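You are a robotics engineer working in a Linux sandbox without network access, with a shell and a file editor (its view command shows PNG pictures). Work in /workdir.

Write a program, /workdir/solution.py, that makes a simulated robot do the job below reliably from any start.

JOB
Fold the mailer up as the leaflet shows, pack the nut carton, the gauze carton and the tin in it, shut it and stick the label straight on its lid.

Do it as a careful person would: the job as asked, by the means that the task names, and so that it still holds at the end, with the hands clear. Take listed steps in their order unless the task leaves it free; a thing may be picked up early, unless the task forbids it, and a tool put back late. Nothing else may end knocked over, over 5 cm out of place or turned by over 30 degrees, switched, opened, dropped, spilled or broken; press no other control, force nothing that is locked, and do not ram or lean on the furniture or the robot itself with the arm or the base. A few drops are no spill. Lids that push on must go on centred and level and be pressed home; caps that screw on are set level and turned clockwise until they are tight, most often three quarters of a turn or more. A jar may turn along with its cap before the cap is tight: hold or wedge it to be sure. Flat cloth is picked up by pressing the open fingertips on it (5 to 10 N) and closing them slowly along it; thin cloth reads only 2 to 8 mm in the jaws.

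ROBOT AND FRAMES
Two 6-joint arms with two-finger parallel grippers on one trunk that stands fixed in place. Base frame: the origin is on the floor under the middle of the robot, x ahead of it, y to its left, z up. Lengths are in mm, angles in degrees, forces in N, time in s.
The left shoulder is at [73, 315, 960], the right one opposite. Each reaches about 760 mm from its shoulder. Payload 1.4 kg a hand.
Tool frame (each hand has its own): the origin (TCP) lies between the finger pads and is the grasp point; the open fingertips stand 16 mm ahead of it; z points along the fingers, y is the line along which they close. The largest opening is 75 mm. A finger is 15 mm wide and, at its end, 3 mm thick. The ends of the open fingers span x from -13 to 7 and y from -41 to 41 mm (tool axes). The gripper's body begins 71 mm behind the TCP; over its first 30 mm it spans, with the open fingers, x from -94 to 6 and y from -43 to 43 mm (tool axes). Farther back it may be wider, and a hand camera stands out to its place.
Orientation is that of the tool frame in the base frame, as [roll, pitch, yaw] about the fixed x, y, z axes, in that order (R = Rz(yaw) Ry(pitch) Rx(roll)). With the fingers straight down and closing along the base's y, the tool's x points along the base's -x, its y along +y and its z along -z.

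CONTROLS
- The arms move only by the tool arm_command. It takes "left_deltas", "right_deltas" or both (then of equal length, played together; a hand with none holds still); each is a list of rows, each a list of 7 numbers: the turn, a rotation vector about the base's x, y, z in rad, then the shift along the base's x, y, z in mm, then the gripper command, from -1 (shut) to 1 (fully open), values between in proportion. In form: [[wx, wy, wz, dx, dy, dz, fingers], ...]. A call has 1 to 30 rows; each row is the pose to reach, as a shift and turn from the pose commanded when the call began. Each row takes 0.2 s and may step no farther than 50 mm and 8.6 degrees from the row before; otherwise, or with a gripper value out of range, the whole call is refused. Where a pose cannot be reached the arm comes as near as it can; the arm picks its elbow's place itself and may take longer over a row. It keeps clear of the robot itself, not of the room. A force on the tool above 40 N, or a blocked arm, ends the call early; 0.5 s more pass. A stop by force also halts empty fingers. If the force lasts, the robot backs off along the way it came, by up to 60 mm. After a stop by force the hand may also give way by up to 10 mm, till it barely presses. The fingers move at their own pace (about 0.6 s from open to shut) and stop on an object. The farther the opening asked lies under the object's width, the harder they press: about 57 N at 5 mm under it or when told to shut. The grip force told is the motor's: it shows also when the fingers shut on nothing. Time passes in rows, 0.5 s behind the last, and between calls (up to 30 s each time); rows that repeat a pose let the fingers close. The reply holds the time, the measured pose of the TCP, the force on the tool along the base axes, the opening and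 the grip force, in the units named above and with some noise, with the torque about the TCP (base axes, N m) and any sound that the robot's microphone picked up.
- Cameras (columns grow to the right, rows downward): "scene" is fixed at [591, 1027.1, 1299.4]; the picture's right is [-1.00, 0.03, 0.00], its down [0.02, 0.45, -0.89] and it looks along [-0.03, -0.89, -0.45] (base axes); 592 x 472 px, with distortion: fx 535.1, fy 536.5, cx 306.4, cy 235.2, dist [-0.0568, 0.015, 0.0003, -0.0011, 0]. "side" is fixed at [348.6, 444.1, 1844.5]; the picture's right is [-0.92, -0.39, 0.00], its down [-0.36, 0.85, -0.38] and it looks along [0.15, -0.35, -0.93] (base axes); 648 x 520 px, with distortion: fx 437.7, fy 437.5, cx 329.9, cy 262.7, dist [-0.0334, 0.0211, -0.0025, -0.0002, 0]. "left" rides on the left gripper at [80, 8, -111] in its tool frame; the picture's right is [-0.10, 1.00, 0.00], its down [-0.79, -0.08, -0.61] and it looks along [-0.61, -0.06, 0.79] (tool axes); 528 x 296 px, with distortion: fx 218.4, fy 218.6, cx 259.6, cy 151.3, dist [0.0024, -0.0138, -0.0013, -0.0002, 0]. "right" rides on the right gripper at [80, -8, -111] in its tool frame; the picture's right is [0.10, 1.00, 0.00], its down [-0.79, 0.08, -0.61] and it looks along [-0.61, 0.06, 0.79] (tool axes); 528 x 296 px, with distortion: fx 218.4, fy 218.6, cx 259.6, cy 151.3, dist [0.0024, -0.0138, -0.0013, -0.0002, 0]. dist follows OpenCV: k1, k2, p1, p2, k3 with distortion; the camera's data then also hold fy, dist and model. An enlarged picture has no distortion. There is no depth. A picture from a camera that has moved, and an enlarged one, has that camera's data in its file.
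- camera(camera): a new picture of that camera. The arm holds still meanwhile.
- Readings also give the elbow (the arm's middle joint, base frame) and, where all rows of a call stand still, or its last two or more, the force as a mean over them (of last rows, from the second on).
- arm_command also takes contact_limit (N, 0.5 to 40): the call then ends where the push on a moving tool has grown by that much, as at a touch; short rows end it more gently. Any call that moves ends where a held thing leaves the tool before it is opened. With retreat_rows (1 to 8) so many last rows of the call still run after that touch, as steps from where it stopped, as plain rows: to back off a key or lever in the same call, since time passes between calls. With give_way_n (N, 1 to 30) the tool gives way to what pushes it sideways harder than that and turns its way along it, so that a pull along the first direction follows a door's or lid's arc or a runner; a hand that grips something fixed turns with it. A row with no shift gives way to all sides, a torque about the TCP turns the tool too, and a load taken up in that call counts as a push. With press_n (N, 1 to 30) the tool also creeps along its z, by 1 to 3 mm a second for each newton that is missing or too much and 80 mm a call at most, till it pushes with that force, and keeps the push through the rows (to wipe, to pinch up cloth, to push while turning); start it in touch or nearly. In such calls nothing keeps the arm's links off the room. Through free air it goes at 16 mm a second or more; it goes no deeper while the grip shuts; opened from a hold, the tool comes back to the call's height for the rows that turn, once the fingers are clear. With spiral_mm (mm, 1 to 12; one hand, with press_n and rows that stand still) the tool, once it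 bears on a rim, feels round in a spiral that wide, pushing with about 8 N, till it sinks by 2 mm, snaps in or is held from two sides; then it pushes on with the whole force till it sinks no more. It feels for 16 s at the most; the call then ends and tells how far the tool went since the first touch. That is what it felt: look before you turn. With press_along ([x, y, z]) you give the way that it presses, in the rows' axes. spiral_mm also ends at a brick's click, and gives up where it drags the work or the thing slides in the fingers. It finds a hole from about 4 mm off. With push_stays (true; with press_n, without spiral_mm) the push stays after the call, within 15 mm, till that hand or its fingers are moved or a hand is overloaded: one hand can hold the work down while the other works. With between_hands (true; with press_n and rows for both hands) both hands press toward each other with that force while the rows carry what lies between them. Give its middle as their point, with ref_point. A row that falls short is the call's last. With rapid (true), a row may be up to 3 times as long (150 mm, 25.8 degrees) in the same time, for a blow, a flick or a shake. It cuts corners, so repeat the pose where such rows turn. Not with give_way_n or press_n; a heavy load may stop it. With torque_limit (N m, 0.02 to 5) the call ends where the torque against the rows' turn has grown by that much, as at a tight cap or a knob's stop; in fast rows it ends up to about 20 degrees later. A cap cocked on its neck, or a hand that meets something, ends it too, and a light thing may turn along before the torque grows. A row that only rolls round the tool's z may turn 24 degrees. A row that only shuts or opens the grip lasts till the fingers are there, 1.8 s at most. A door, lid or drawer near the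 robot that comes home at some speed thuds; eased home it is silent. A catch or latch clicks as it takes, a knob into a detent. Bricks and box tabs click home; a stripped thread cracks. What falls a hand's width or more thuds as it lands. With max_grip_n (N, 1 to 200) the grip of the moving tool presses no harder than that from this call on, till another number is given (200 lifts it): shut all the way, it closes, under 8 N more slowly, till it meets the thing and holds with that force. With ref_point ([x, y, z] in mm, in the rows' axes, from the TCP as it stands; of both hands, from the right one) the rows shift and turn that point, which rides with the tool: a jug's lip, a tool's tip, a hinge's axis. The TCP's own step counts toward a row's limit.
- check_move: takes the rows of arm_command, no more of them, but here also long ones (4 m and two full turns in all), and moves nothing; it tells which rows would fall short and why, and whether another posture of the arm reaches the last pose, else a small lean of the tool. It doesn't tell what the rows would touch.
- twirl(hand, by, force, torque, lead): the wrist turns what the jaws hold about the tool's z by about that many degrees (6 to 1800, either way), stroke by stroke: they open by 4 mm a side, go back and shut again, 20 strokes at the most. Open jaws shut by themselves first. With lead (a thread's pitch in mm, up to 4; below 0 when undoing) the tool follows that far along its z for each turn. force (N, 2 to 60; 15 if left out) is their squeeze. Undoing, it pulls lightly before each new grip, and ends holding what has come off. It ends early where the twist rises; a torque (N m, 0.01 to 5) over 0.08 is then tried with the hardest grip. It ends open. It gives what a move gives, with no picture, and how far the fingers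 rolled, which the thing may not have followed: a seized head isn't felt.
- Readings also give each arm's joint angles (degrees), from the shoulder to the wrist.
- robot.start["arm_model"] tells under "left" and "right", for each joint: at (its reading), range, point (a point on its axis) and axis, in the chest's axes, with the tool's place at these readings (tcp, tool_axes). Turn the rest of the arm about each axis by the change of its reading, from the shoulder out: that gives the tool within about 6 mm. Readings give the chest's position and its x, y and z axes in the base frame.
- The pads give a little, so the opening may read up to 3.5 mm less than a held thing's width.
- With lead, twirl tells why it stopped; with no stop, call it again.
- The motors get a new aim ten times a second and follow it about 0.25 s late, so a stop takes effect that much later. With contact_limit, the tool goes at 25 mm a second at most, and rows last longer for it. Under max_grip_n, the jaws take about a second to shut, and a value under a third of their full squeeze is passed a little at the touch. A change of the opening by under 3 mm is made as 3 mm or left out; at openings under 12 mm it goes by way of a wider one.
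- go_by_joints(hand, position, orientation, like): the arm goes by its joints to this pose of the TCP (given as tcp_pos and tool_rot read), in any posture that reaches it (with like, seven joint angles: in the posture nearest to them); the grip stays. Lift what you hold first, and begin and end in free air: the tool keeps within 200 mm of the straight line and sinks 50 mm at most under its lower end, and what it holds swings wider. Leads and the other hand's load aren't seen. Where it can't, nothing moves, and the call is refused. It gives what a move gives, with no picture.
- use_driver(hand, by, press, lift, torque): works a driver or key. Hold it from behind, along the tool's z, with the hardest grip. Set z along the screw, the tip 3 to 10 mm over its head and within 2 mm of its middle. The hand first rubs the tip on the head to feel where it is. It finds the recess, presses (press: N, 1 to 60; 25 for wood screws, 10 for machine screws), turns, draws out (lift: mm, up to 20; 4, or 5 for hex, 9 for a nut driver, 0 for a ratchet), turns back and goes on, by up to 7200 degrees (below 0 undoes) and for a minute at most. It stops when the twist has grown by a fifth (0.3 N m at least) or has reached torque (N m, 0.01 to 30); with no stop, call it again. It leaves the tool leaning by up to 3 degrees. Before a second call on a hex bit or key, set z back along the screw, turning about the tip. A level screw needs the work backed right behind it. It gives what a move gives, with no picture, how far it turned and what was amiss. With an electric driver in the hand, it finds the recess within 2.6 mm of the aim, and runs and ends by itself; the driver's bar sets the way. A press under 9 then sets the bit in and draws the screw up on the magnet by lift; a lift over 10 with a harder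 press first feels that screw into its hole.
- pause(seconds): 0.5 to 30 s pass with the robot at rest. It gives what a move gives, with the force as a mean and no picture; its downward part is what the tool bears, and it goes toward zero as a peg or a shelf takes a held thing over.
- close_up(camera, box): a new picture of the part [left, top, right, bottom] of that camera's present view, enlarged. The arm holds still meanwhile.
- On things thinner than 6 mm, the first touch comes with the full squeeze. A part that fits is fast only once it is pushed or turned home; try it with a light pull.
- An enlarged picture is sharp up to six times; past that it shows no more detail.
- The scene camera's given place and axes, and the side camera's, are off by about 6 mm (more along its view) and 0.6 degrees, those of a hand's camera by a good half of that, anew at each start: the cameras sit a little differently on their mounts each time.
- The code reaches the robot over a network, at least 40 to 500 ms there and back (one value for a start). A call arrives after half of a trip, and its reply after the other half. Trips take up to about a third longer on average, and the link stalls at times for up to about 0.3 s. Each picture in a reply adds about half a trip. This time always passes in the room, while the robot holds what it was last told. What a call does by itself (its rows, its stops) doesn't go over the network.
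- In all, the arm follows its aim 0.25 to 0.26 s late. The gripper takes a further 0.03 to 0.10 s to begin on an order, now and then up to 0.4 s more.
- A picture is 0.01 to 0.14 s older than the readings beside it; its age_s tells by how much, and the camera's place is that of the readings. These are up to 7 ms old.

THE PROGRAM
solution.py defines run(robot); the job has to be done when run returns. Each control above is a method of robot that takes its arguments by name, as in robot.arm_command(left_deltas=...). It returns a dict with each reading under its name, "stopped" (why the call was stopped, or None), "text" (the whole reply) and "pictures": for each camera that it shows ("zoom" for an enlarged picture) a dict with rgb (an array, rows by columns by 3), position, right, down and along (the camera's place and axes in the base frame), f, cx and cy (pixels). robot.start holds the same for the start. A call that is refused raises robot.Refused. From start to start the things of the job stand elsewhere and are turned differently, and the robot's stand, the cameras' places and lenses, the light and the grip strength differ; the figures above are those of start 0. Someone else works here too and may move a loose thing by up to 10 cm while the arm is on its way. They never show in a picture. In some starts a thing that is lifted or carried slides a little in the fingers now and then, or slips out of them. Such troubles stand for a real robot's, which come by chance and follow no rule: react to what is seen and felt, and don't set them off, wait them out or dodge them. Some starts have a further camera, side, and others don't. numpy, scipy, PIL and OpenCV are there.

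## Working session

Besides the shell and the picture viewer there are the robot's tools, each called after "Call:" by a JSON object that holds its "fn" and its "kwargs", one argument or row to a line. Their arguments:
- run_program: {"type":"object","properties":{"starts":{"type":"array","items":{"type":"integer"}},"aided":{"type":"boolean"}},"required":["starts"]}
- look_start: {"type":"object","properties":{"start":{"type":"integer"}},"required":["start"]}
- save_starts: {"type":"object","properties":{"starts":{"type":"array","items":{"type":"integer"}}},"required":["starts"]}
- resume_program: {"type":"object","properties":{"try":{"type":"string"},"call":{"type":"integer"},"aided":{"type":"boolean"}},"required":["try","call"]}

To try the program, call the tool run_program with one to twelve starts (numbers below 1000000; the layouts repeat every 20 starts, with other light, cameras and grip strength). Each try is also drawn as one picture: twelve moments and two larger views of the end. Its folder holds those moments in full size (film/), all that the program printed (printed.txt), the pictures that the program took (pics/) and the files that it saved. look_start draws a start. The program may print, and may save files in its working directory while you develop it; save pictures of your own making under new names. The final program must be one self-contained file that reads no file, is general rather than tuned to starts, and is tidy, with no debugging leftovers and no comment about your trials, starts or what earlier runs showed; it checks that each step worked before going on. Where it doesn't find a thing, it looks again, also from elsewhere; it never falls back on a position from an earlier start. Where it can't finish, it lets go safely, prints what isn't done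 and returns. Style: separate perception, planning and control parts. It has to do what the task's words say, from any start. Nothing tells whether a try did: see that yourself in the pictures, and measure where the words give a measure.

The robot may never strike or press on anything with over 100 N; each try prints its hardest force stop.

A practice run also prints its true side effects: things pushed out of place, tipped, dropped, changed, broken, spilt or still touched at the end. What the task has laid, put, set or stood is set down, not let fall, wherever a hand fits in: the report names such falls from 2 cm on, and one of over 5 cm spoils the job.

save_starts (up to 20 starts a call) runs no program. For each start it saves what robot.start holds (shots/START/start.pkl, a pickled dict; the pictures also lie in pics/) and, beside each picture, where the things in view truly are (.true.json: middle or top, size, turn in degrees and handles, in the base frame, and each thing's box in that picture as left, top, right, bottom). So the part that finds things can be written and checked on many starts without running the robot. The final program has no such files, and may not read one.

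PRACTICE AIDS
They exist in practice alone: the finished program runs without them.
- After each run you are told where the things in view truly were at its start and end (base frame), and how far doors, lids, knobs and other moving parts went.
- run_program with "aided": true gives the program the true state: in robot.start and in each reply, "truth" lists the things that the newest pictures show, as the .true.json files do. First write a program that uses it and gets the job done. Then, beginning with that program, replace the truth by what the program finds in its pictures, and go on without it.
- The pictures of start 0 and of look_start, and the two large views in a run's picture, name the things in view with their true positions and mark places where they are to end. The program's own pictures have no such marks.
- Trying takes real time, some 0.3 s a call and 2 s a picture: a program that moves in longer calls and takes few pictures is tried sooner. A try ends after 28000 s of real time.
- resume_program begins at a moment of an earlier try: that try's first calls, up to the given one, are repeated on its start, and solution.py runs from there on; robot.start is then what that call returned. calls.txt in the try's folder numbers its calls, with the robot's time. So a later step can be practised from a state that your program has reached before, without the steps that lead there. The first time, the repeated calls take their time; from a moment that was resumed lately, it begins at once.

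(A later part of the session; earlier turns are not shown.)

Call:
{"fn": "run_program", "kwargs": {
  "starts": [81,83,85,88,89,91,95,96,97,98,92,84],
  "aided": true
}}

```text
start 81: the program ran to its end; ended at 1003 s after 363 calls; force stops 0; side effects: none; picture: runs/093_start81/film.png
truly, at the start (base frame, mm): mailer middle [404.0, -60.0, 741.0], turned -97.0 degrees; nut carton middle [609.0, 330.0, 758.0], turned 74.0 degrees; mailer inside top [408.0, -60.0, 743.0], turned -97.0 degrees; gauze carton middle [537.0, 351.0, 758.0], turned 74.0 degrees; tin middle [462.0, 372.0, 758.0], turned 74.0 degrees; label middle [484.0, -321.0, 815.0], turned -72.0 degrees; label feeder middle [523.0, -309.0, 777.0], turned -72.0 degrees; mailer right inner wall middle [379.0, -259.0, 741.0], turned to 0.0 degrees (shut 90.0, open 0.0); mailer right wall top middle [384.0, -221.0, 741.0], turned to 0.0 degrees (shut 90.0, open 0.0); mailer right outer wall middle [388.0, -183.0, 741.0], turned to -0.0 degrees (shut 90.0, open 0.0); mailer right back ear middle [478.0, -179.0, 741.0], turned to 0.0 degrees (shut 90.0, open 0.0); mailer right front ear middle [303.0, -157.0, 741.0], turned to -0.0 degrees (shut 90.0, open 0.0); mailer right lid wing middle [567.0, -184.0, 741.0], turned to 0.0 degrees (shut 90.0, open 0.0); order parts board middle [537.0, 351.0, 745.0], turned 74.0 degrees
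truly, at the end (base frame, mm): mailer middle [381.0, -3.0, 741.0], turned -89.0 degrees; nut carton middle [609.0, 330.0, 758.0], turned 74.0 degrees; mailer inside top [385.0, -3.0, 743.0], turned -89.0 degrees; gauze carton middle [537.0, 351.0, 758.0], turned 74.0 degrees; tin middle [462.0, 372.0, 758.0], turned 74.0 degrees; label middle [484.0, -321.0, 815.0], turned -72.0 degrees; mailer tuck flap middle [495.0, -2.0, 940.0], turned to 0.8 degrees (shut 90.0, open 0.0); mailer left lid wing middle [470.0, 101.0, 859.0], turned to 0.0 degrees (shut 90.0, open 0.0); mailer left front ear middle [343.0, 96.0, 777.0], turned to 52.3 degrees (shut 90.0, open 0.0); mailer lid middle [471.0, -2.0, 860.0], turned to 0.6 degrees (shut 90.0, open 0.0); mailer left inner wall middle [379.0, 189.0, 768.0], turned to 0.4 degrees (shut 90.0, open 0.0); mailer right lid wing middle [472.0, -105.0, 859.0], turned to 0.8 degrees (shut 90.0, open 0.0); mailer left back ear middle [421.0, 83.0, 781.0], turned to 89.5 degrees (shut 90.0, open 0.0); mailer right front ear middle [322.0, -112.0, 775.0], turned to -11.8 degrees (shut 90.0, open 0.0); mailer front wall middle [326.0, -4.0, 777.0], turned to 87.1 degrees (shut 90.0, open 0.0); mailer left wall top middle [379.0, 159.0, 744.0], turned to 38.6 degrees (shut 90.0, open 0.0)
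truly, parts that move: mailer right inner wall turns from 90 (shut) to 0 (open) degrees: 0 at the start, 0 to 3.1 on the way, 3.1 at the end; mailer right wall top turns from 90 (shut) to 0 (open) degrees: 0 at the start, -0.2 to 3.6 on the way, 1.2 at the end; mailer right outer wall turns from 90 (shut) to 0 (open) degrees: -0 at the start, -0 to 4.1 on the way, 0.3 at the end; mailer right back ear turns from 90 (shut) to 0 (open) degrees: 0 at the start, -3.6 to 0.7 on the way, -0.9 at the end; mailer right front ear turns from 90 (shut) to 0 (open) degrees: -0 at the start, -26 to -0 on the way, -11.8 at the end; mailer right lid wing turns from 90 (shut) to 0 (open) degrees: 0 at the start, 0 to 1 on the way, 0.8 at the end; mailer front wall turns from 90 (shut) to 0 (open) degrees: 0 at the start, 0 to 146 on the way, 87.1 at the end; mailer left front ear turns from 90 (shut) to 0 (open) degrees: -0 at the start, -26 to 93.8 on the way, 52.3 at the end
EXC Failed('the side flap does not rise') build_left_side:2624 build_side:2619 until:2431

start 83: the program ran to its end; ended at 2107 s after 866 calls; force stops 0; side effects: none; picture: runs/093_start83/film.png
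truly, at the start (base frame, mm): mailer middle [461.0, -60.0, 741.0], turned 45.0 degrees; nut carton middle [427.0, 253.0, 758.0], turned -97.0 degrees; mailer inside top [458.0, -57.0, 743.0], turned 45.0 degrees; gauze carton middle [501.0, 243.0, 758.0], turned -97.0 degrees; tin middle [578.0, 233.0, 758.0], turned -97.0 degrees; label middle [356.0, -349.0, 815.0], turned -82.0 degrees; label feeder middle [396.0, -344.0, 777.0], turned -82.0 degrees; mailer left inner wall middle [318.0, -201.0, 741.0], turned to 0.0 degrees (shut 90.0, open 0.0); mailer left wall top middle [345.0, -174.0, 741.0], turned to 0.0 degrees (shut 90.0, open 0.0); mailer left front ear middle [446.0, -199.0, 741.0], turned to -0.0 degrees (shut 90.0, open 0.0); mailer left outer wall middle [373.0, -147.0, 741.0], turned to -0.0 degrees (shut 90.0, open 0.0); order parts board middle [501.0, 243.0, 745.0], turned -97.0 degrees; mailer left back ear middle [321.0, -74.0, 741.0], turned to 0.0 degrees (shut 90.0, open 0.0)
truly, at the end (base frame, mm): mailer middle [396.0, 9.0, 741.0], turned -80.0 degrees; nut carton middle [393.0, 43.0, 751.0], turned 22.0 degrees; mailer inside top [400.0, 10.0, 743.0], turned -80.0 degrees; gauze carton middle [429.0, -12.0, 751.0], turned -79.0 degrees; tin middle [382.0, -22.0, 751.0], turned -87.0 degrees; label middle [401.0, -10.0, 812.0], turned -81.0 degrees; mailer lid middle [396.0, 9.0, 810.0], turned to 91.5 degrees (shut 90.0, open 0.0); mailer left wall top middle [381.0, 93.0, 813.0], turned to 81.1 degrees (shut 90.0, open 0.0); mailer left lid wing middle [384.0, 85.0, 784.0], turned to 89.2 degrees (shut 90.0, open 0.0); mailer front wall middle [343.0, -1.0, 777.0], turned to 89.3 degrees (shut 90.0, open 0.0); mailer tuck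 flap middle [346.0, 0.0, 776.0], turned to 88.2 degrees (shut 90.0, open 0.0); mailer right wall top middle [411.0, -75.0, 813.0], turned to 80.6 degrees (shut 90.0, open 0.0); mailer left inner wall middle [382.0, 89.0, 779.0], turned to 98.3 degrees (shut 90.0, open 0.0); mailer left front ear middle [351.0, 87.0, 776.0], turned to 89.5 degrees (shut 90.0, open 0.0); mailer left outer wall middle [380.0, 96.0, 777.0], turned to 89.7 degrees (shut 90.0, open 0.0); mailer back wall middle [449.0, 18.0, 777.0], turned to 91.1 degrees (shut 90.0, open 0.0)
truly, parts that move: mailer left inner wall turns from 90 (shut) to 0 (open) degrees: 0 at the start, -6.3 to 111.3 on the way, 98.3 at the end; mailer left wall top turns from 90 (shut) to 0 (open) degrees: 0 at the start, -4 to 97.8 on the way, 81.1 at the end; mailer left front ear turns from 90 (shut) to 0 (open) degrees: -0 at the start, -19.1 to 155.4 on the way, 89.5 at the end; mailer left outer wall turns from 90 (shut) to 0 (open) degrees: -0 at the start, -1.6 to 90.4 on the way, 89.7 at the end; mailer left back ear turns from 90 (shut) to 0 (open) degrees: 0 at the start, -1.3 to 159.1 on the way, 89.5 at the end; mailer left lid wing turns from 90 (shut) to 0 (open) degrees: 0 at the start, 0 to 147.3 on the way, 89.2 at the end; mailer lid turns from 90 (shut) to 0 (open) degrees: -0 at the start, -4.8 to 91.5 on the way, 91.5 at the end; mailer back wall turns from 90 (shut) to 0 (open) degrees: -0 at the start, -0 to 91.1 on the way, 91.1 at the end

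start 85: the program ran to its end; ended at 1711 s after 719 calls; force stops 0; side effects: none; picture: runs/093_start85/film.png
truly, at the start (base frame, mm): mailer middle [475.0, 39.0, 741.0], turned -50.0 degrees; nut carton middle [509.0, 353.0, 758.0], turned 71.0 degrees; mailer inside top [478.0, 41.0, 743.0], turned -50.0 degrees; gauze carton middle [438.0, 377.0, 758.0], turned 71.0 degrees; tin middle [364.0, 402.0, 758.0], turned 71.0 degrees; label middle [441.0, -374.0, 815.0], turned -102.0 degrees; order parts board middle [438.0, 377.0, 745.0], turned 71.0 degrees; mailer left inner wall middle [347.0, 193.0, 741.0], turned to 0.0 degrees (shut 90.0, open 0.0); mailer left wall top middle [371.0, 164.0, 741.0], turned to 0.0 degrees (shut 90.0, open 0.0); label feeder middle [481.0, -382.0, 777.0], turned -102.0 degrees; mailer left back ear middle [473.0, 179.0, 741.0], turned to 0.0 degrees (shut 90.0, open 0.0); mailer left outer wall middle [396.0, 134.0, 741.0], turned to -0.0 degrees (shut 90.0, open 0.0); mailer left lid wing middle [545.0, 231.0, 741.0], turned to 0.0 degrees (shut 90.0, open 0.0); mailer left front ear middle [338.0, 66.0, 741.0], turned to -0.0 degrees (shut 90.0, open 0.0); mailer back wall middle [544.0, 96.0, 741.0], turned to -0.0 degrees (shut 90.0, open 0.0); mailer lid middle [612.0, 152.0, 741.0], turned to -0.0 degrees (shut 90.0, open 0.0)
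truly, at the end (base frame, mm): mailer middle [400.0, 6.0, 741.0], turned -79.0 degrees; nut carton middle [396.0, 38.0, 751.0], turned 12.0 degrees; mailer inside top [404.0, 7.0, 743.0], turned -79.0 degrees; gauze carton middle [434.0, -12.0, 751.0], turned 102.0 degrees; tin middle [389.0, -23.0, 751.0], turned 84.0 degrees; label middle [407.0, -10.0, 812.0], turned -79.0 degrees; mailer left wall top middle [383.0, 90.0, 813.0], turned to 81.2 degrees (shut 90.0, open 0.0); mailer lid middle [400.0, 6.0, 810.0], turned to 91.5 degrees (shut 90.0, open 0.0); mailer left lid wing middle [387.0, 82.0, 784.0], turned to 89.2 degrees (shut 90.0, open 0.0); mailer left inner wall middle [384.0, 86.0, 779.0], turned to 98.1 degrees (shut 90.0, open 0.0); mailer left outer wall middle [383.0, 93.0, 777.0], turned to 89.7 degrees (shut 90.0, open 0.0); mailer left front ear middle [354.0, 84.0, 776.0], turned to 89.5 degrees (shut 90.0, open 0.0); mailer left back ear middle [412.0, 95.0, 775.0], turned to 89.5 degrees (shut 90.0, open 0.0); mailer back wall middle [452.0, 17.0, 777.0], turned to 91.1 degrees (shut 90.0, open 0.0); mailer right wall top middle [417.0, -77.0, 813.0], turned to 82.2 degrees (shut 90.0, open 0.0); mailer tuck flap middle [350.0, -4.0, 776.0], turned to 88.2 degrees (shut 90.0, open 0.0)
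truly, parts that move: mailer left inner wall turns from 90 (shut) to 0 (open) degrees: 0 at the start, -0.3 to 109.9 on the way, 98.1 at the end; mailer left wall top turns from 90 (shut) to 0 (open) degrees: 0 at the start, 0 to 97.8 on the way, 81.2 at the end; mailer left back ear turns from 90 (shut) to 0 (open) degrees: 0 at the start, -1.3 to 157.6 on the way, 89.5 at the end; mailer left outer wall turns from 90 (shut) to 0 (open) degrees: -0 at the start, -0 to 90.3 on the way, 89.7 at the end; mailer left lid wing turns from 90 (shut) to 0 (open) degrees: 0 at the start, 0 to 146.6 on the way, 89.2 at the end; mailer left front ear turns from 90 (shut) to 0 (open) degrees: -0 at the start, -23.3 to 164.7 on the way, 89.5 at the end; mailer back wall turns from 90 (shut) to 0 (open) degrees: -0 at the start, -0 to 91.1 on the way, 91.1 at the end; mailer lid turns from 90 (shut) to 0 (open) degrees: -0 at the start, -3.6 to 91.5 on the way, 91.5 at the end

start 88: the program ran to its end; ended at 2073 s after 742 calls; force stops 0; side effects: none; picture: runs/093_start88/film.png
truly, at the start (base frame, mm): mailer middle [471.0, 37.0, 741.0], turned -31.0 degrees; nut carton middle [529.0, 402.0, 758.0], turned 39.0 degrees; mailer inside top [473.0, 41.0, 743.0], turned -31.0 degrees; gauze carton middle [481.0, 460.0, 758.0], turned 39.0 degrees; tin middle [432.0, 520.0, 758.0], turned 39.0 degrees; label middle [523.0, -256.0, 815.0], turned -121.0 degrees; label feeder middle [558.0, -278.0, 777.0], turned -121.0 degrees; order parts board middle [481.0, 460.0, 745.0], turned 39.0 degrees; mailer right front ear middle [520.0, -94.0, 741.0], turned to -0.0 degrees (shut 90.0, open 0.0); mailer front wall middle [426.0, -40.0, 741.0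], turned to 0.0 degrees (shut 90.0, open 0.0)
truly, at the end (base frame, mm): mailer middle [402.0, 20.0, 741.0], turned -78.0 degrees; nut carton middle [395.0, 49.0, 751.0], turned 12.0 degrees; mailer inside top [406.0, 21.0, 743.0], turned -78.0 degrees; gauze carton middle [437.0, 0.0, 751.0], turned 103.0 degrees; tin middle [389.0, -13.0, 751.0], turned 52.0 degrees; label middle [408.0, 0.0, 812.0], turned -77.0 degrees; mailer lid middle [403.0, 20.0, 810.0], turned to 91.5 degrees (shut 90.0, open 0.0); mailer left wall top middle [384.0, 103.0, 813.0], turned to 81.3 degrees (shut 90.0, open 0.0); mailer left lid wing middle [388.0, 96.0, 784.0], turned to 89.2 degrees (shut 90.0, open 0.0); mailer left inner wall middle [385.0, 100.0, 779.0], turned to 98.0 degrees (shut 90.0, open 0.0); mailer left outer wall middle [383.0, 107.0, 777.0], turned to 89.7 degrees (shut 90.0, open 0.0); mailer left front ear middle [354.0, 97.0, 776.0], turned to 89.5 degrees (shut 90.0, open 0.0); mailer left back ear middle [413.0, 110.0, 775.0], turned to 89.5 degrees (shut 90.0, open 0.0); mailer right wall top middle [420.0, -63.0, 813.0], turned to 80.1 degrees (shut 90.0, open 0.0); mailer back wall middle [454.0, 32.0, 777.0], turned to 91.1 degrees (shut 90.0, open 0.0); mailer tuck flap middle [352.0, 9.0, 776.0], turned to 88.2 degrees (shut 90.0, open 0.0)
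truly, parts that move: mailer right front ear turns from 90 (shut) to 0 (open) degrees: -0 at the start, -27.3 to 151 on the way, 89.5 at the end; mailer front wall turns from 90 (shut) to 0 (open) degrees: 0 at the start, 0 to 146.4 on the way, 89.3 at the end; mailer left front ear turns from 90 (shut) to 0 (open) degrees: -0 at the start, -27.3 to 162.2 on the way, 89.5 at the end; mailer left wall top turns from 90 (shut) to 0 (open) degrees: -0 at the start, -0.1 to 98.1 on the way, 81.3 at the end; mailer left outer wall turns from 90 (shut) to 0 (open) degrees: -0 at the start, -0 to 90.1 on the way, 89.7 at the end; mailer left lid wing turns from 90 (shut) to 0 (open) degrees: 0 at the start, 0 to 148.8 on the way, 89.2 at the end; mailer left inner wall turns from 90 (shut) to 0 (open) degrees: -0 at the start, -1.3 to 107.6 on the way, 98 at the end; mailer left back ear turns from 90 (shut) to 0 (open) degrees: 0 at the start, -1.3 to 162.2 on the way, 89.5 at the end

start 89: the program ran to its end; ended at 1906 s after 803 calls; force stops 0; side effects: none; picture: runs/093_start89/film.png
truly, at the start (base frame, mm): mailer middle [467.0, -21.0, 741.0], turned -86.0 degrees; nut carton middle [589.0, 273.0, 758.0], turned 78.0 degrees; mailer inside top [471.0, -20.0, 743.0], turned -86.0 degrees; gauze carton middle [516.0, 288.0, 758.0], turned 78.0 degrees; tin middle [440.0, 304.0, 758.0], turned 78.0 degrees; label middle [480.0, -454.0, 815.0], turned -62.0 degrees; mailer right front ear middle [388.0, -136.0, 741.0], turned to -0.0 degrees (shut 90.0, open 0.0); mailer front wall middle [379.0, -27.0, 741.0], turned to 0.0 degrees (shut 90.0, open 0.0); mailer right outer wall middle [477.0, -144.0, 741.0], turned to -0.0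 degrees (shut 90.0, open 0.0); mailer right wall top middle [480.0, -183.0, 741.0], turned to 0.0 degrees (shut 90.0, open 0.0); mailer left front ear middle [371.0, 81.0, 741.0], turned to -0.0 degrees (shut 90.0, open 0.0); mailer right inner wall middle [483.0, -221.0, 741.0], turned to 0.0 degrees (shut 90.0, open 0.0); mailer right back ear middle [564.0, -122.0, 741.0], turned to 0.0 degrees (shut 90.0, open 0.0); mailer left outer wall middle [458.0, 103.0, 741.0], turned to -0.0 degrees (shut 90.0, open 0.0); mailer back wall middle [557.0, -14.0, 741.0], turned to -0.0 degrees (shut 90.0, open 0.0); mailer left wall top middle [455.0, 142.0, 741.0], turned to 0.0 degrees (shut 90.0, open 0.0)
truly, at the end (base frame, mm): mailer middle [393.0, 7.0, 741.0], turned -78.0 degrees; nut carton middle [385.0, 37.0, 751.0], turned 8.0 degrees; mailer inside top [397.0, 8.0, 743.0], turned -78.0 degrees; gauze carton middle [425.0, -12.0, 751.0], turned 102.0 degrees; tin middle [380.0, -24.0, 751.0], turned 91.0 degrees; label middle [397.0, -13.0, 812.0], turned -78.0 degrees; mailer lid middle [393.0, 7.0, 810.0], turned to 91.5 degrees (shut 90.0, open 0.0); mailer left wall top middle [376.0, 91.0, 813.0], turned to 80.3 degrees (shut 90.0, open 0.0); mailer left lid wing middle [379.0, 83.0, 784.0], turned to 90.0 degrees (shut 90.0, open 0.0); mailer front wall middle [340.0, -3.0, 777.0], turned to 89.3 degrees (shut 90.0, open 0.0); mailer tuck flap middle [342.0, -3.0, 776.0], turned to 88.2 degrees (shut 90.0, open 0.0); mailer left inner wall middle [377.0, 87.0, 779.0], turned to 99.0 degrees (shut 90.0, open 0.0); mailer right wall top middle [410.0, -76.0, 813.0], turned to 86.1 degrees (shut 90.0, open 0.0); mailer left front ear middle [346.0, 85.0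, 776.0], turned to 89.5 degrees (shut 90.0, open 0.0); mailer left outer wall middle [375.0, 94.0, 777.0], turned to 89.7 degrees (shut 90.0, open 0.0); mailer left back ear middle [405.0, 97.0, 775.0], turned to 89.5 degrees (shut 90.0, open 0.0)
truly, parts that move: mailer right front ear turns from 90 (shut) to 0 (open) degrees: -0 at the start, -20.1 to 155.2 on the way, 89.5 at the end; mailer front wall turns from 90 (shut) to 0 (open) degrees: 0 at the start, -0.2 to 143.9 on the way, 89.3 at the end; mailer right outer wall turns from 90 (shut) to 0 (open) degrees: -0 at the start, -0 to 90.4 on the way, 89.6 at the end; mailer right wall top turns from 90 (shut) to 0 (open) degrees: 0 at the start, -3.8 to 98.5 on the way, 86.1 at the end; mailer left front ear turns from 90 (shut) to 0 (open) degrees: -0 at the start, -20.1 to 152.9 on the way, 89.5 at the end; mailer right inner wall turns from 90 (shut) to 0 (open) degrees: 0 at the start, -5.7 to 98.6 on the way, 93.3 at the end; mailer right back ear turns from 90 (shut) to 0 (open) degrees: 0 at the start, -4.4 to 148.5 on the way, 89.5 at the end; mailer left outer wall turns from 90 (shut) to 0 (open) degrees: -0 at the start, -0.3 to 90.4 on the way, 89.7 at the end

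start 91: the program ran to its end; ended at 1757 s after 765 calls; force stops 0; side effects: none; picture: runs/093_start91/film.png
truly, at the start (base frame, mm): mailer middle [411.0, -93.0, 741.0], turned -149.0 degrees; nut carton middle [540.0, 217.0, 758.0], turned 43.0 degrees; mailer inside top [413.0, -96.0, 743.0], turned -149.0 degrees; gauze carton middle [489.0, 272.0, 758.0], turned 43.0 degrees; tin middle [436.0, 329.0, 758.0], turned 43.0 degrees; label middle [358.0, -480.0, 815.0], turned -117.0 degrees; mailer right outer wall middle [305.0, -157.0, 741.0], turned to -0.0 degrees (shut 90.0, open 0.0); mailer right front ear middle [272.0, -73.0, 741.0], turned to -0.0 degrees (shut 90.0, open 0.0); mailer right wall top middle [271.0, -177.0, 741.0], turned to 0.0 degrees (shut 90.0, open 0.0); mailer front wall middle [365.0, -16.0, 741.0], turned to 0.0 degrees (shut 90.0, open 0.0); mailer right inner wall middle [239.0, -196.0, 741.0], turned to 0.0 degrees (shut 90.0, open 0.0); mailer right back ear middle [363.0, -224.0, 741.0], turned to 0.0 degrees (shut 90.0, open 0.0); mailer back wall middle [457.0, -170.0, 741.0], turned to -0.0 degrees (shut 90.0, open 0.0); mailer right lid wing middle [414.0, -298.0, 741.0], turned to 0.0 degrees (shut 90.0, open 0.0); mailer left front ear middle [459.0, 39.0, 741.0], turned to -0.0 degrees (shut 90.0, open 0.0); mailer left outer wall middle [517.0, -29.0, 741.0], turned to -0.0 degrees (shut 90.0, open 0.0)
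truly, at the end (base frame, mm): mailer middle [412.0, 12.0, 741.0], turned -78.0 degrees; nut carton middle [404.0, 44.0, 751.0], turned 12.0 degrees; mailer inside top [415.0, 13.0, 743.0], turned -78.0 degrees; gauze carton middle [446.0, -6.0, 751.0], turned 102.0 degrees; tin middle [399.0, -16.0, 751.0], turned 56.0 degrees; label middle [416.0, -1.0, 812.0], turned -77.0 degrees; mailer left wall top middle [394.0, 95.0, 813.0], turned to 81.6 degrees (shut 90.0, open 0.0); mailer lid middle [412.0, 12.0, 810.0], turned to 91.5 degrees (shut 90.0, open 0.0); mailer left lid wing middle [397.0, 88.0, 784.0], turned to 89.2 degrees (shut 90.0, open 0.0); mailer left inner wall middle [394.0, 92.0, 779.0], turned to 97.7 degrees (shut 90.0, open 0.0); mailer left outer wall middle [393.0, 98.0, 777.0], turned to 89.7 degrees (shut 90.0, open 0.0); mailer left front ear middle [364.0, 89.0, 776.0], turned to 89.5 degrees (shut 90.0, open 0.0); mailer left back ear middle [422.0, 101.0, 775.0], turned to 89.5 degrees (shut 90.0, open 0.0); mailer back wall middle [464.0, 23.0, 777.0], turned to 91.1 degrees (shut 90.0, open 0.0); mailer tuck flap middle [361.0, 1.0, 776.0], turned to 88.2 degrees (shut 90.0, open 0.0); mailer front wall middle [358.0, 0.0, 777.0], turned to 89.3 degrees (shut 90.0, open 0.0)
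truly, parts that move: mailer right outer wall turns from 90 (shut) to 0 (open) degrees: -0 at the start, -0 to 90.4 on the way, 89.7 at the end; mailer right front ear turns from 90 (shut) to 0 (open) degrees: -0 at the start, -22.7 to 150.4 on the way, 89.5 at the end; mailer right wall top turns from 90 (shut) to 0 (open) degrees: 0 at the start, -2.9 to 99.6 on the way, 81.7 at the end; mailer front wall turns from 90 (shut) to 0 (open) degrees: 0 at the start, 0 to 144.8 on the way, 89.3 at the end; mailer right inner wall turns from 90 (shut) to 0 (open) degrees: 0 at the start, -4.3 to 110.4 on the way, 97.7 at the end; mailer right back ear turns from 90 (shut) to 0 (open) degrees: 0 at the start, -4.9 to 152.4 on the way, 89.5 at the end; mailer back wall turns from 90 (shut) to 0 (open) degrees: -0 at the start, -0 to 91.1 on the way, 91.1 at the end; mailer right lid wing turns from 90 (shut) to 0 (open) degrees: 0 at the start, -0.1 to 146.3 on the way, 89.2 at the end

start 95: the program ran to its end; ended at 1826 s after 767 calls; force stops 0; side effects: none; picture: runs/093_start95/film.png
truly, at the start (base frame, mm): mailer middle [458.0, 84.0, 741.0], turned -129.0 degrees; nut carton middle [396.0, 379.0, 758.0], turned -70.0 degrees; mailer inside top [461.0, 81.0, 743.0], turned -129.0 degrees; gauze carton middle [467.0, 404.0, 758.0], turned -70.0 degrees; tin middle [540.0, 431.0, 758.0], turned -70.0 degrees; label middle [460.0, -288.0, 815.0], turned -68.0 degrees; mailer right inner wall middle [330.0, -72.0, 741.0], turned to 0.0 degrees (shut 90.0, open 0.0); mailer right wall top middle [355.0, -42.0, 741.0], turned to 0.0 degrees (shut 90.0, open 0.0); mailer right outer wall middle [379.0, -12.0, 741.0], turned to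 -0.0 degrees (shut 90.0, open 0.0); mailer right front ear middle [321.0, 56.0, 741.0], turned to -0.0 degrees (shut 90.0, open 0.0); order parts board middle [467.0, 404.0, 745.0], turned -70.0 degrees; mailer right back ear middle [457.0, -56.0, 741.0], turned to 0.0 degrees (shut 90.0, open 0.0); mailer left front ear middle [459.0, 224.0, 741.0], turned to -0.0 degrees (shut 90.0, open 0.0); mailer front wall middle [389.0, 140.0, 741.0], turned to 0.0 degrees (shut 90.0, open 0.0); mailer right lid wing middle [529.0, -108.0, 741.0], turned to 0.0 degrees (shut 90.0, open 0.0); mailer back wall middle [527.0, 27.0, 741.0], turned to -0.0 degrees (shut 90.0, open 0.0)
truly, at the end (base frame, mm): mailer middle [408.0, 20.0, 741.0], turned -72.0 degrees; nut carton middle [404.0, 48.0, 751.0], turned 25.0 degrees; mailer inside top [412.0, 21.0, 743.0], turned -72.0 degrees; gauze carton middle [449.0, -8.0, 751.0], turned -72.0 degrees; tin middle [400.0, -13.0, 751.0], turned -55.0 degrees; label middle [411.0, 4.0, 812.0], turned -71.0 degrees; mailer lid middle [408.0, 20.0, 810.0], turned to 91.5 degrees (shut 90.0, open 0.0); mailer left wall top middle [382.0, 101.0, 813.0], turned to 83.5 degrees (shut 90.0, open 0.0); mailer left lid wing middle [386.0, 94.0, 784.0], turned to 89.2 degrees (shut 90.0, open 0.0); mailer left inner wall middle [383.0, 98.0, 778.0], turned to 95.9 degrees (shut 90.0, open 0.0); mailer left outer wall middle [381.0, 104.0, 777.0], turned to 89.6 degrees (shut 90.0, open 0.0); mailer right wall top middle [434.0, -61.0, 813.0], turned to 85.6 degrees (shut 90.0, open 0.0); mailer left back ear middle [410.0, 110.0, 775.0], turned to 89.5 degrees (shut 90.0, open 0.0); mailer back wall middle [459.0, 36.0, 777.0], turned to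 91.1 degrees (shut 90.0, open 0.0); mailer left front ear middle [353.0, 92.0, 776.0], turned to 89.5 degrees (shut 90.0, open 0.0); mailer tuck flap middle [359.0, 4.0, 776.0], turned to 88.2 degrees (shut 90.0, open 0.0)
truly, parts that move: mailer right inner wall turns from 90 (shut) to 0 (open) degrees: 0 at the start, -5.7 to 110.7 on the way, 94.2 at the end; mailer right wall top turns from 90 (shut) to 0 (open) degrees: 0 at the start, -4.2 to 99 on the way, 85.6 at the end; mailer right outer wall turns from 90 (shut) to 0 (open) degrees: -0 at the start, -0.1 to 90.4 on the way, 89.6 at the end; mailer right front ear turns from 90 (shut) to 0 (open) degrees: -0 at the start, -20.6 to 152.5 on the way, 89.5 at the end; mailer right back ear turns from 90 (shut) to 0 (open) degrees: 0 at the start, -5.4 to 160.4 on the way, 89.5 at the end; mailer left front ear turns from 90 (shut) to 0 (open) degrees: -0 at the start, -20.6 to 150.9 on the way, 89.5 at the end; mailer front wall turns from 90 (shut) to 0 (open) degrees: 0 at the start, 0 to 144 on the way, 89.3 at the end; mailer right lid wing turns from 90 (shut) to 0 (open) degrees: 0 at the start, 0 to 142.6 on the way, 88.8 at the end

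start 96: the program ran to its end; ended at 1379 s after 588 calls; force stops 0; side effects: none; picture: runs/093_start96/film.png
truly, at the start (base frame, mm): mailer middle [486.0, 11.0, 741.0], turned -138.0 degrees; nut carton middle [409.0, 307.0, 758.0], turned -18.0 degrees; mailer inside top [488.0, 8.0, 743.0], turned -138.0 degrees; gauze carton middle [432.0, 378.0, 758.0], turned -18.0 degrees; tin middle [456.0, 453.0, 758.0], turned -18.0 degrees; label middle [506.0, -354.0, 815.0], turned -57.0 degrees; mailer right inner wall middle [335.0, -123.0, 741.0], turned to 0.0 degrees (shut 90.0, open 0.0); mailer right wall top middle [364.0, -97.0, 741.0], turned to 0.0 degrees (shut 90.0, open 0.0); mailer right front ear middle [346.0, 4.0, 741.0], turned to -0.0 degrees (shut 90.0, open 0.0); mailer right outer wall middle [393.0, -72.0, 741.0], turned to -0.0 degrees (shut 90.0, open 0.0); order parts board middle [432.0, 378.0, 745.0], turned -18.0 degrees; mailer front wall middle [426.0, 77.0, 741.0], turned to 0.0 degrees (shut 90.0, open 0.0); mailer left front ear middle [509.0, 149.0, 741.0], turned to -0.0 degrees (shut 90.0, open 0.0); mailer right back ear middle [463.0, -127.0, 741.0], turned to 0.0 degrees (shut 90.0, open 0.0); mailer left outer wall middle [578.0, 93.0, 741.0], turned to -0.0 degrees (shut 90.0, open 0.0); mailer back wall middle [545.0, -56.0, 741.0], turned to -0.0 degrees (shut 90.0, open 0.0)
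truly, at the end (base frame, mm): mailer middle [383.0, 91.0, 741.0], turned -89.0 degrees; nut carton middle [409.0, 307.0, 758.0], turned -18.0 degrees; mailer inside top [387.0, 91.0, 743.0], turned -89.0 degrees; gauze carton middle [411.0, 65.0, 751.0], turned -88.0 degrees; tin middle [365.0, 65.0, 751.0], turned -18.0 degrees; label middle [506.0, -354.0, 815.0], turned -57.0 degrees; mailer tuck flap middle [435.0, 92.0, 949.0], turned to 0.6 degrees (shut 90.0, open 0.0); mailer lid middle [436.0, 92.0, 865.0], turned to 1.0 degrees (shut 90.0, open 0.0); mailer left lid wing middle [435.0, 195.0, 864.0], turned to -0.0 degrees (shut 90.0, open 0.0); mailer right wall top middle [384.0, 6.0, 813.0], turned to 80.1 degrees (shut 90.0, open 0.0); mailer right lid wing middle [437.0, -11.0, 864.0], turned to 0.8 degrees (shut 90.0, open 0.0); mailer front wall middle [328.0, 90.0, 777.0], turned to 89.5 degrees (shut 90.0, open 0.0); mailer right front ear middle [354.0, 6.0, 776.0], turned to 89.5 degrees (shut 90.0, open 0.0); mailer left wall top middle [381.0, 176.0, 813.0], turned to 80.2 degrees (shut 90.0, open 0.0); mailer right inner wall middle [384.0, 10.0, 779.0], turned to 99.2 degrees (shut 90.0, open 0.0); mailer right outer wall middle [384.0, 3.0, 777.0], turned to 89.7 degrees (shut 90.0, open 0.0)
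truly, parts that move: mailer right inner wall turns from 90 (shut) to 0 (open) degrees: 0 at the start, -4.3 to 110.5 on the way, 99.2 at the end; mailer right wall top turns from 90 (shut) to 0 (open) degrees: 0 at the start, -2.8 to 98.2 on the way, 80.1 at the end; mailer right front ear turns from 90 (shut) to 0 (open) degrees: -0 at the start, -27.6 to 152.4 on the way, 89.5 at the end; mailer right outer wall turns from 90 (shut) to 0 (open) degrees: -0 at the start, -0 to 90 on the way, 89.7 at the end; mailer front wall turns from 90 (shut) to 0 (open) degrees: 0 at the start, -0.3 to 146.5 on the way, 89.5 at the end; mailer left front ear turns from 90 (shut) to 0 (open) degrees: -0 at the start, -27.6 to 149.9 on the way, 89.5 at the end; mailer right back ear turns from 90 (shut) to 0 (open) degrees: 0 at the start, -5.1 to 137.6 on the way, 89.5 at the end; mailer left outer wall turns from 90 (shut) to 0 (open) degrees: -0 at the start, -0 to 90.3 on the way, 89.7 at the end
EXC Failed('the nut carton is not packed (no clear pose for the left hand)') pack_items:2651 pack_item:2643 until:2431

start 97: the program ran to its end; ended at 1969 s after 748 calls; force stops 0; side effects: none; picture: runs/093_start97/film.png
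truly, at the start (base frame, mm): mailer middle [423.0, -54.0, 741.0], turned -66.0 degrees; nut carton middle [573.0, 408.0, 758.0], turned -170.0 degrees; mailer inside top [427.0, -52.0, 743.0], turned -66.0 degrees; gauze carton middle [586.0, 334.0, 758.0], turned -170.0 degrees; tin middle [599.0, 257.0, 758.0], turned -170.0 degrees; label middle [451.0, -392.0, 815.0], turned -128.0 degrees; mailer front wall middle [341.0, -90.0, 741.0], turned to 0.0 degrees (shut 90.0, open 0.0); mailer left front ear middle [299.0, 11.0, 741.0], turned to -0.0 degrees (shut 90.0, open 0.0); mailer right front ear middle [386.0, -189.0, 741.0], turned to -0.0 degrees (shut 90.0, open 0.0); mailer left outer wall middle [374.0, 60.0, 741.0], turned to -0.0 degrees (shut 90.0, open 0.0); mailer right outer wall middle [472.0, -168.0, 741.0], turned to -0.0 degrees (shut 90.0, open 0.0); mailer left wall top middle [358.0, 95.0, 741.0], turned to 0.0 degrees (shut 90.0, open 0.0); mailer back wall middle [505.0, -18.0, 741.0], turned to -0.0 degrees (shut 90.0, open 0.0); mailer right wall top middle [488.0, -203.0, 741.0], turned to 0.0 degrees (shut 90.0, open 0.0); mailer left back ear middle [460.0, 81.0, 741.0], turned to 0.0 degrees (shut 90.0, open 0.0); mailer left inner wall middle [343.0, 130.0, 741.0], turned to 0.0 degrees (shut 90.0, open 0.0)
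truly, at the end (base frame, mm): mailer middle [400.0, 10.0, 741.0], turned -79.0 degrees; nut carton middle [394.0, 42.0, 751.0], turned -168.0 degrees; mailer inside top [404.0, 11.0, 743.0], turned -79.0 degrees; gauze carton middle [434.0, -11.0, 751.0], turned -78.0 degrees; tin middle [387.0, -20.0, 751.0], turned -159.0 degrees; label middle [403.0, -7.0, 812.0], turned -80.0 degrees; mailer lid middle [400.0, 10.0, 810.0], turned to 91.5 degrees (shut 90.0, open 0.0); mailer left wall top middle [383.0, 94.0, 813.0], turned to 82.3 degrees (shut 90.0, open 0.0); mailer left lid wing middle [387.0, 87.0, 784.0], turned to 89.2 degrees (shut 90.0, open 0.0); mailer left inner wall middle [384.0, 90.0, 778.0], turned to 97.1 degrees (shut 90.0, open 0.0); mailer left outer wall middle [383.0, 97.0, 777.0], turned to 89.7 degrees (shut 90.0, open 0.0); mailer left front ear middle [354.0, 88.0, 776.0], turned to 89.5 degrees (shut 90.0, open 0.0); mailer left back ear middle [412.0, 99.0, 775.0], turned to 89.5 degrees (shut 90.0, open 0.0); mailer right wall top middle [416.0, -73.0, 813.0], turned to 80.9 degrees (shut 90.0, open 0.0); mailer back wall middle [452.0, 21.0, 777.0], turned to 91.0 degrees (shut 90.0, open 0.0); mailer tuck flap middle [349.0, 1.0, 776.0], turned to 88.1 degrees (shut 90.0, open 0.0)
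truly, parts that move: mailer front wall turns from 90 (shut) to 0 (open) degrees: 0 at the start, 0 to 145.6 on the way, 89.3 at the end; mailer left front ear turns from 90 (shut) to 0 (open) degrees: -0 at the start, -24.9 to 148.8 on the way, 89.5 at the end; mailer right front ear turns from 90 (shut) to 0 (open) degrees: -0 at the start, -24.9 to 151.7 on the way, 89.5 at the end; mailer left outer wall turns from 90 (shut) to 0 (open) degrees: -0 at the start, -0 to 90.4 on the way, 89.7 at the end; mailer right outer wall turns from 90 (shut) to 0 (open) degrees: -0 at the start, -0 to 90.3 on the way, 89.7 at the end; mailer left wall top turns from 90 (shut) to 0 (open) degrees: 0 at the start, 0 to 99.5 on the way, 82.3 at the end; mailer back wall turns from 90 (shut) to 0 (open) degrees: -0 at the start, -0 to 102.2 on the way, 91 at the end; mailer right wall top turns from 90 (shut) to 0 (open) degrees: 0 at the start, -3.6 to 98 on the way, 80.9 at the end

start 98: the program ran to its end; ended at 1803 s after 713 calls; force stops 0; side effects: none; picture: runs/093_start98/film.png
truly, at the start (base frame, mm): mailer middle [438.0, 23.0, 741.0], turned -60.0 degrees; nut carton middle [482.0, 367.0, 758.0], turned -87.0 degrees; mailer inside top [441.0, 25.0, 743.0], turned -60.0 degrees; gauze carton middle [557.0, 371.0, 758.0], turned -87.0 degrees; tin middle [635.0, 375.0, 758.0], turned -87.0 degrees; label middle [432.0, -306.0, 815.0], turned -127.0 degrees; label feeder middle [465.0, -331.0, 777.0], turned -127.0 degrees; mailer right front ear middle [416.0, -116.0, 741.0], turned to -0.0 degrees (shut 90.0, open 0.0); mailer right inner wall middle [538.0, -151.0, 741.0], turned to 0.0 degrees (shut 90.0, open 0.0); mailer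 right wall top middle [519.0, -118.0, 741.0], turned to 0.0 degrees (shut 90.0, open 0.0); mailer right outer wall middle [499.0, -85.0, 741.0], turned to -0.0 degrees (shut 90.0, open 0.0); mailer left inner wall middle [337.0, 197.0, 741.0], turned to 0.0 degrees (shut 90.0, open 0.0); mailer front wall middle [360.0, -22.0, 741.0], turned to 0.0 degrees (shut 90.0, open 0.0)
truly, at the end (base frame, mm): mailer middle [402.0, 10.0, 741.0], turned -78.0 degrees; nut carton middle [397.0, 40.0, 751.0], turned -168.0 degrees; mailer inside top [406.0, 11.0, 743.0], turned -78.0 degrees; gauze carton middle [436.0, -12.0, 751.0], turned -77.0 degrees; tin middle [390.0, -23.0, 751.0], turned -75.0 degrees; label middle [409.0, -7.0, 812.0], turned -76.0 degrees; mailer left wall top middle [384.0, 93.0, 813.0], turned to 80.3 degrees (shut 90.0, open 0.0); mailer lid middle [402.0, 10.0, 810.0], turned to 91.5 degrees (shut 90.0, open 0.0); mailer left lid wing middle [387.0, 86.0, 784.0], turned to 89.2 degrees (shut 90.0, open 0.0); mailer left inner wall middle [384.0, 89.0, 779.0], turned to 99.1 degrees (shut 90.0, open 0.0); mailer left outer wall middle [383.0, 96.0, 777.0], turned to 89.7 degrees (shut 90.0, open 0.0); mailer left front ear middle [354.0, 86.0, 776.0], turned to 89.5 degrees (shut 90.0, open 0.0); mailer left back ear middle [412.0, 99.0, 775.0], turned to 89.5 degrees (shut 90.0, open 0.0); mailer tuck flap middle [352.0, -1.0, 776.0], turned to 88.1 degrees (shut 90.0, open 0.0); mailer back wall middle [454.0, 21.0, 777.0], turned to 91.0 degrees (shut 90.0, open 0.0); mailer front wall middle [349.0, -2.0, 777.0], turned to 89.3 degrees (shut 90.0, open 0.0)
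truly, parts that move: mailer right front ear turns from 90 (shut) to 0 (open) degrees: -0 at the start, -20.8 to 152.7 on the way, 89.5 at the end; mailer right inner wall turns from 90 (shut) to 0 (open) degrees: 0 at the start, -3.8 to 107.9 on the way, 96.8 at the end; mailer right wall top turns from 90 (shut) to 0 (open) degrees: 0 at the start, -2.3 to 98.3 on the way, 82.6 at the end; mailer right outer wall turns from 90 (shut) to 0 (open) degrees: -0 at the start, -0 to 90.4 on the way, 89.7 at the end; mailer left inner wall turns from 90 (shut) to 0 (open) degrees: 0 at the start, -0.1 to 109.5 on the way, 99.1 at the end; mailer front wall turns from 90 (shut) to 0 (open) degrees: 0 at the start, 0 to 144.1 on the way, 89.3 at the end; mailer left front ear turns from 90 (shut) to 0 (open) degrees: -0 at the start, -20.8 to 164 on the way, 89.5 at the end; mailer left wall top turns from 90 (shut) to 0 (open) degrees: 0 at the start, 0 to 97.8 on the way, 80.3 at the end

start 92: the program ran to its end; ended at 1777 s after 773 calls; force stops 0; side effects: none; picture: runs/093_start92/film.png
truly, at the start (base frame, mm): mailer middle [471.0, -101.0, 741.0], turned -122.0 degrees; nut carton middle [611.0, 220.0, 758.0], turned 42.0 degrees; mailer inside top [474.0, -103.0, 743.0], turned -122.0 degrees; gauze carton middle [561.0, 276.0, 758.0], turned 42.0 degrees; tin middle [509.0, 334.0, 758.0], turned 42.0 degrees; label middle [538.0, -447.0, 815.0], turned -94.0 degrees; mailer right front ear middle [338.0, -146.0, 741.0], turned to -0.0 degrees (shut 90.0, open 0.0); mailer right outer wall middle [405.0, -206.0, 741.0], turned to -0.0 degrees (shut 90.0, open 0.0); mailer right wall top middle [384.0, -239.0, 741.0], turned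 to 0.0 degrees (shut 90.0, open 0.0); mailer right inner wall middle [364.0, -271.0, 741.0], turned to 0.0 degrees (shut 90.0, open 0.0); mailer front wall middle [395.0, -53.0, 741.0], turned to 0.0 degrees (shut 90.0, open 0.0); mailer right back ear middle [487.0, -240.0, 741.0], turned to 0.0 degrees (shut 90.0, open 0.0); mailer back wall middle [547.0, -148.0, 741.0], turned to -0.0 degrees (shut 90.0, open 0.0); mailer right lid wing middle [566.0, -282.0, 741.0], turned to 0.0 degrees (shut 90.0, open 0.0); mailer left front ear middle [454.0, 38.0, 741.0], turned to -0.0 degrees (shut 90.0, open 0.0); mailer left outer wall middle [537.0, 4.0, 741.0], turned to -0.0 degrees (shut 90.0, open 0.0)
truly, at the end (base frame, mm): mailer middle [393.0, 15.0, 741.0], turned -78.0 degrees; nut carton middle [385.0, 46.0, 751.0], turned 13.0 degrees; mailer inside top [397.0, 16.0, 743.0], turned -78.0 degrees; gauze carton middle [425.0, -5.0, 751.0], turned 103.0 degrees; tin middle [379.0, -17.0, 751.0], turned 54.0 degrees; label middle [396.0, 0.0, 812.0], turned -79.0 degrees; mailer left wall top middle [375.0, 99.0, 813.0], turned to 82.3 degrees (shut 90.0, open 0.0); mailer lid middle [393.0, 15.0, 810.0], turned to 91.5 degrees (shut 90.0, open 0.0); mailer left lid wing middle [379.0, 91.0, 784.0], turned to 89.2 degrees (shut 90.0, open 0.0); mailer left inner wall middle [376.0, 95.0, 778.0], turned to 97.1 degrees (shut 90.0, open 0.0); mailer left outer wall middle [375.0, 102.0, 777.0], turned to 89.7 degrees (shut 90.0, open 0.0); mailer left front ear middle [346.0, 92.0, 776.0], turned to 89.5 degrees (shut 90.0, open 0.0); mailer left back ear middle [404.0, 105.0, 775.0], turned to 89.5 degrees (shut 90.0, open 0.0); mailer tuck flap middle [343.0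, 4.0, 776.0], turned to 88.2 degrees (shut 90.0, open 0.0); mailer front wall middle [340.0, 4.0, 777.0], turned to 89.3 degrees (shut 90.0, open 0.0); mailer back wall middle [445.0, 26.0, 777.0], turned to 91.0 degrees (shut 90.0, open 0.0)
truly, parts that move: mailer right front ear turns from 90 (shut) to 0 (open) degrees: -0 at the start, -24.9 to 154.5 on the way, 89.5 at the end; mailer right outer wall turns from 90 (shut) to 0 (open) degrees: -0 at the start, -0 to 90.3 on the way, 89.6 at the end; mailer right wall top turns from 90 (shut) to 0 (open) degrees: 0 at the start, -3.6 to 99.4 on the way, 88.4 at the end; mailer right inner wall turns from 90 (shut) to 0 (open) degrees: 0 at the start, -5.2 to 99.2 on the way, 91 at the end; mailer front wall turns from 90 (shut) to 0 (open) degrees: 0 at the start, -0.4 to 145.6 on the way, 89.3 at the end; mailer right back ear turns from 90 (shut) to 0 (open) degrees: 0 at the start, -5 to 145.3 on the way, 89.5 at the end; mailer back wall turns from 90 (shut) to 0 (open) degrees: -0 at the start, -0 to 91.1 on the way, 91 at the end; mailer right lid wing turns from 90 (shut) to 0 (open) degrees: 0 at the start, 0 to 146.1 on the way, 89.2 at the end

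start 84: the program ran to its end; ended at 1795 s after 758 calls; force stops 0; side effects: none; picture: runs/093_start84/film.png
truly, at the start (base frame, mm): mailer middle [437.0, 9.0, 741.0], turned -127.0 degrees; nut carton middle [513.0, 345.0, 758.0], turned -118.0 degrees; mailer inside top [440.0, 6.0, 743.0], turned -127.0 degrees; gauze carton middle [579.0, 309.0, 758.0], turned -118.0 degrees; tin middle [648.0, 272.0, 758.0], turned -118.0 degrees; label middle [474.0, -348.0, 815.0], turned -73.0 degrees; mailer right wall top middle [340.0, -122.0, 741.0], turned to 0.0 degrees (shut 90.0, open 0.0); mailer right outer wall middle [363.0, -91.0, 741.0], turned to -0.0 degrees (shut 90.0, open 0.0); mailer right inner wall middle [317.0, -153.0, 741.0], turned to 0.0 degrees (shut 90.0, open 0.0); mailer right front ear middle [301.0, -26.0, 741.0], turned to -0.0 degrees (shut 90.0, open 0.0); mailer right back ear middle [443.0, -131.0, 741.0], turned to 0.0 degrees (shut 90.0, open 0.0); mailer front wall middle [366.0, 62.0, 741.0], turned to 0.0 degrees (shut 90.0, open 0.0); mailer back wall middle [509.0, -45.0, 741.0], turned to -0.0 degrees (shut 90.0, open 0.0); mailer right lid wing middle [518.0, -180.0, 741.0], turned to 0.0 degrees (shut 90.0, open 0.0); mailer lid middle [580.0, -97.0, 741.0], turned to -0.0 degrees (shut 90.0, open 0.0); mailer left front ear middle [432.0, 149.0, 741.0], turned to -0.0 degrees (shut 90.0, open 0.0)
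truly, at the end (base frame, mm): mailer middle [395.0, 11.0, 741.0], turned -78.0 degrees; nut carton middle [388.0, 43.0, 751.0], turned -168.0 degrees; mailer inside top [398.0, 12.0, 743.0], turned -78.0 degrees; gauze carton middle [430.0, -11.0, 751.0], turned -78.0 degrees; tin middle [384.0, -19.0, 751.0], turned -105.0 degrees; label middle [394.0, -6.0, 812.0], turned -79.0 degrees; mailer lid middle [395.0, 11.0, 810.0], turned to 91.4 degrees (shut 90.0, open 0.0); mailer left wall top middle [377.0, 94.0, 813.0], turned to 80.4 degrees (shut 90.0, open 0.0); mailer left lid wing middle [381.0, 87.0, 784.0], turned to 89.2 degrees (shut 90.0, open 0.0); mailer front wall middle [341.0, 0.0, 777.0], turned to 89.3 degrees (shut 90.0, open 0.0); mailer tuck flap middle [344.0, 0.0, 776.0], turned to 88.2 degrees (shut 90.0, open 0.0); mailer left inner wall middle [378.0, 91.0, 779.0], turned to 98.9 degrees (shut 90.0, open 0.0); mailer right wall top middle [412.0, -73.0, 813.0], turned to 90.4 degrees (shut 90.0, open 0.0); mailer left front ear middle [347.0, 88.0, 776.0], turned to 89.5 degrees (shut 90.0, open 0.0); mailer left outer wall middle [377.0, 97.0, 777.0], turned to 89.7 degrees (shut 90.0, open 0.0); mailer left back ear middle [406.0, 100.0, 775.0], turned to 89.5 degrees (shut 90.0, open 0.0)
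truly, parts that move: mailer right wall top turns from 90 (shut) to 0 (open) degrees: 0 at the start, -2.7 to 98.8 on the way, 90.4 at the end; mailer right outer wall turns from 90 (shut) to 0 (open) degrees: -0 at the start, -0 to 90.3 on the way, 89.6 at the end; mailer right inner wall turns from 90 (shut) to 0 (open) degrees: 0 at the start, -4.1 to 110 on the way, 89.1 at the end; mailer right front ear turns from 90 (shut) to 0 (open) degrees: -0 at the start, -22.7 to 152.7 on the way, 89.5 at the end; mailer right back ear turns from 90 (shut) to 0 (open) degrees: 0 at the start, -4.9 to 152 on the way, 89.5 at the end; mailer front wall turns from 90 (shut) to 0 (open) degrees: 0 at the start, 0 to 144.8 on the way, 89.3 at the end; mailer back wall turns from 90 (shut) to 0 (open) degrees: -0 at the start, -0 to 91.1 on the way, 91.1 at the end; mailer right lid wing turns from 90 (shut) to 0 (open) degrees: 0 at the start, 0 to 146.1 on the way, 89.2 at the end
```

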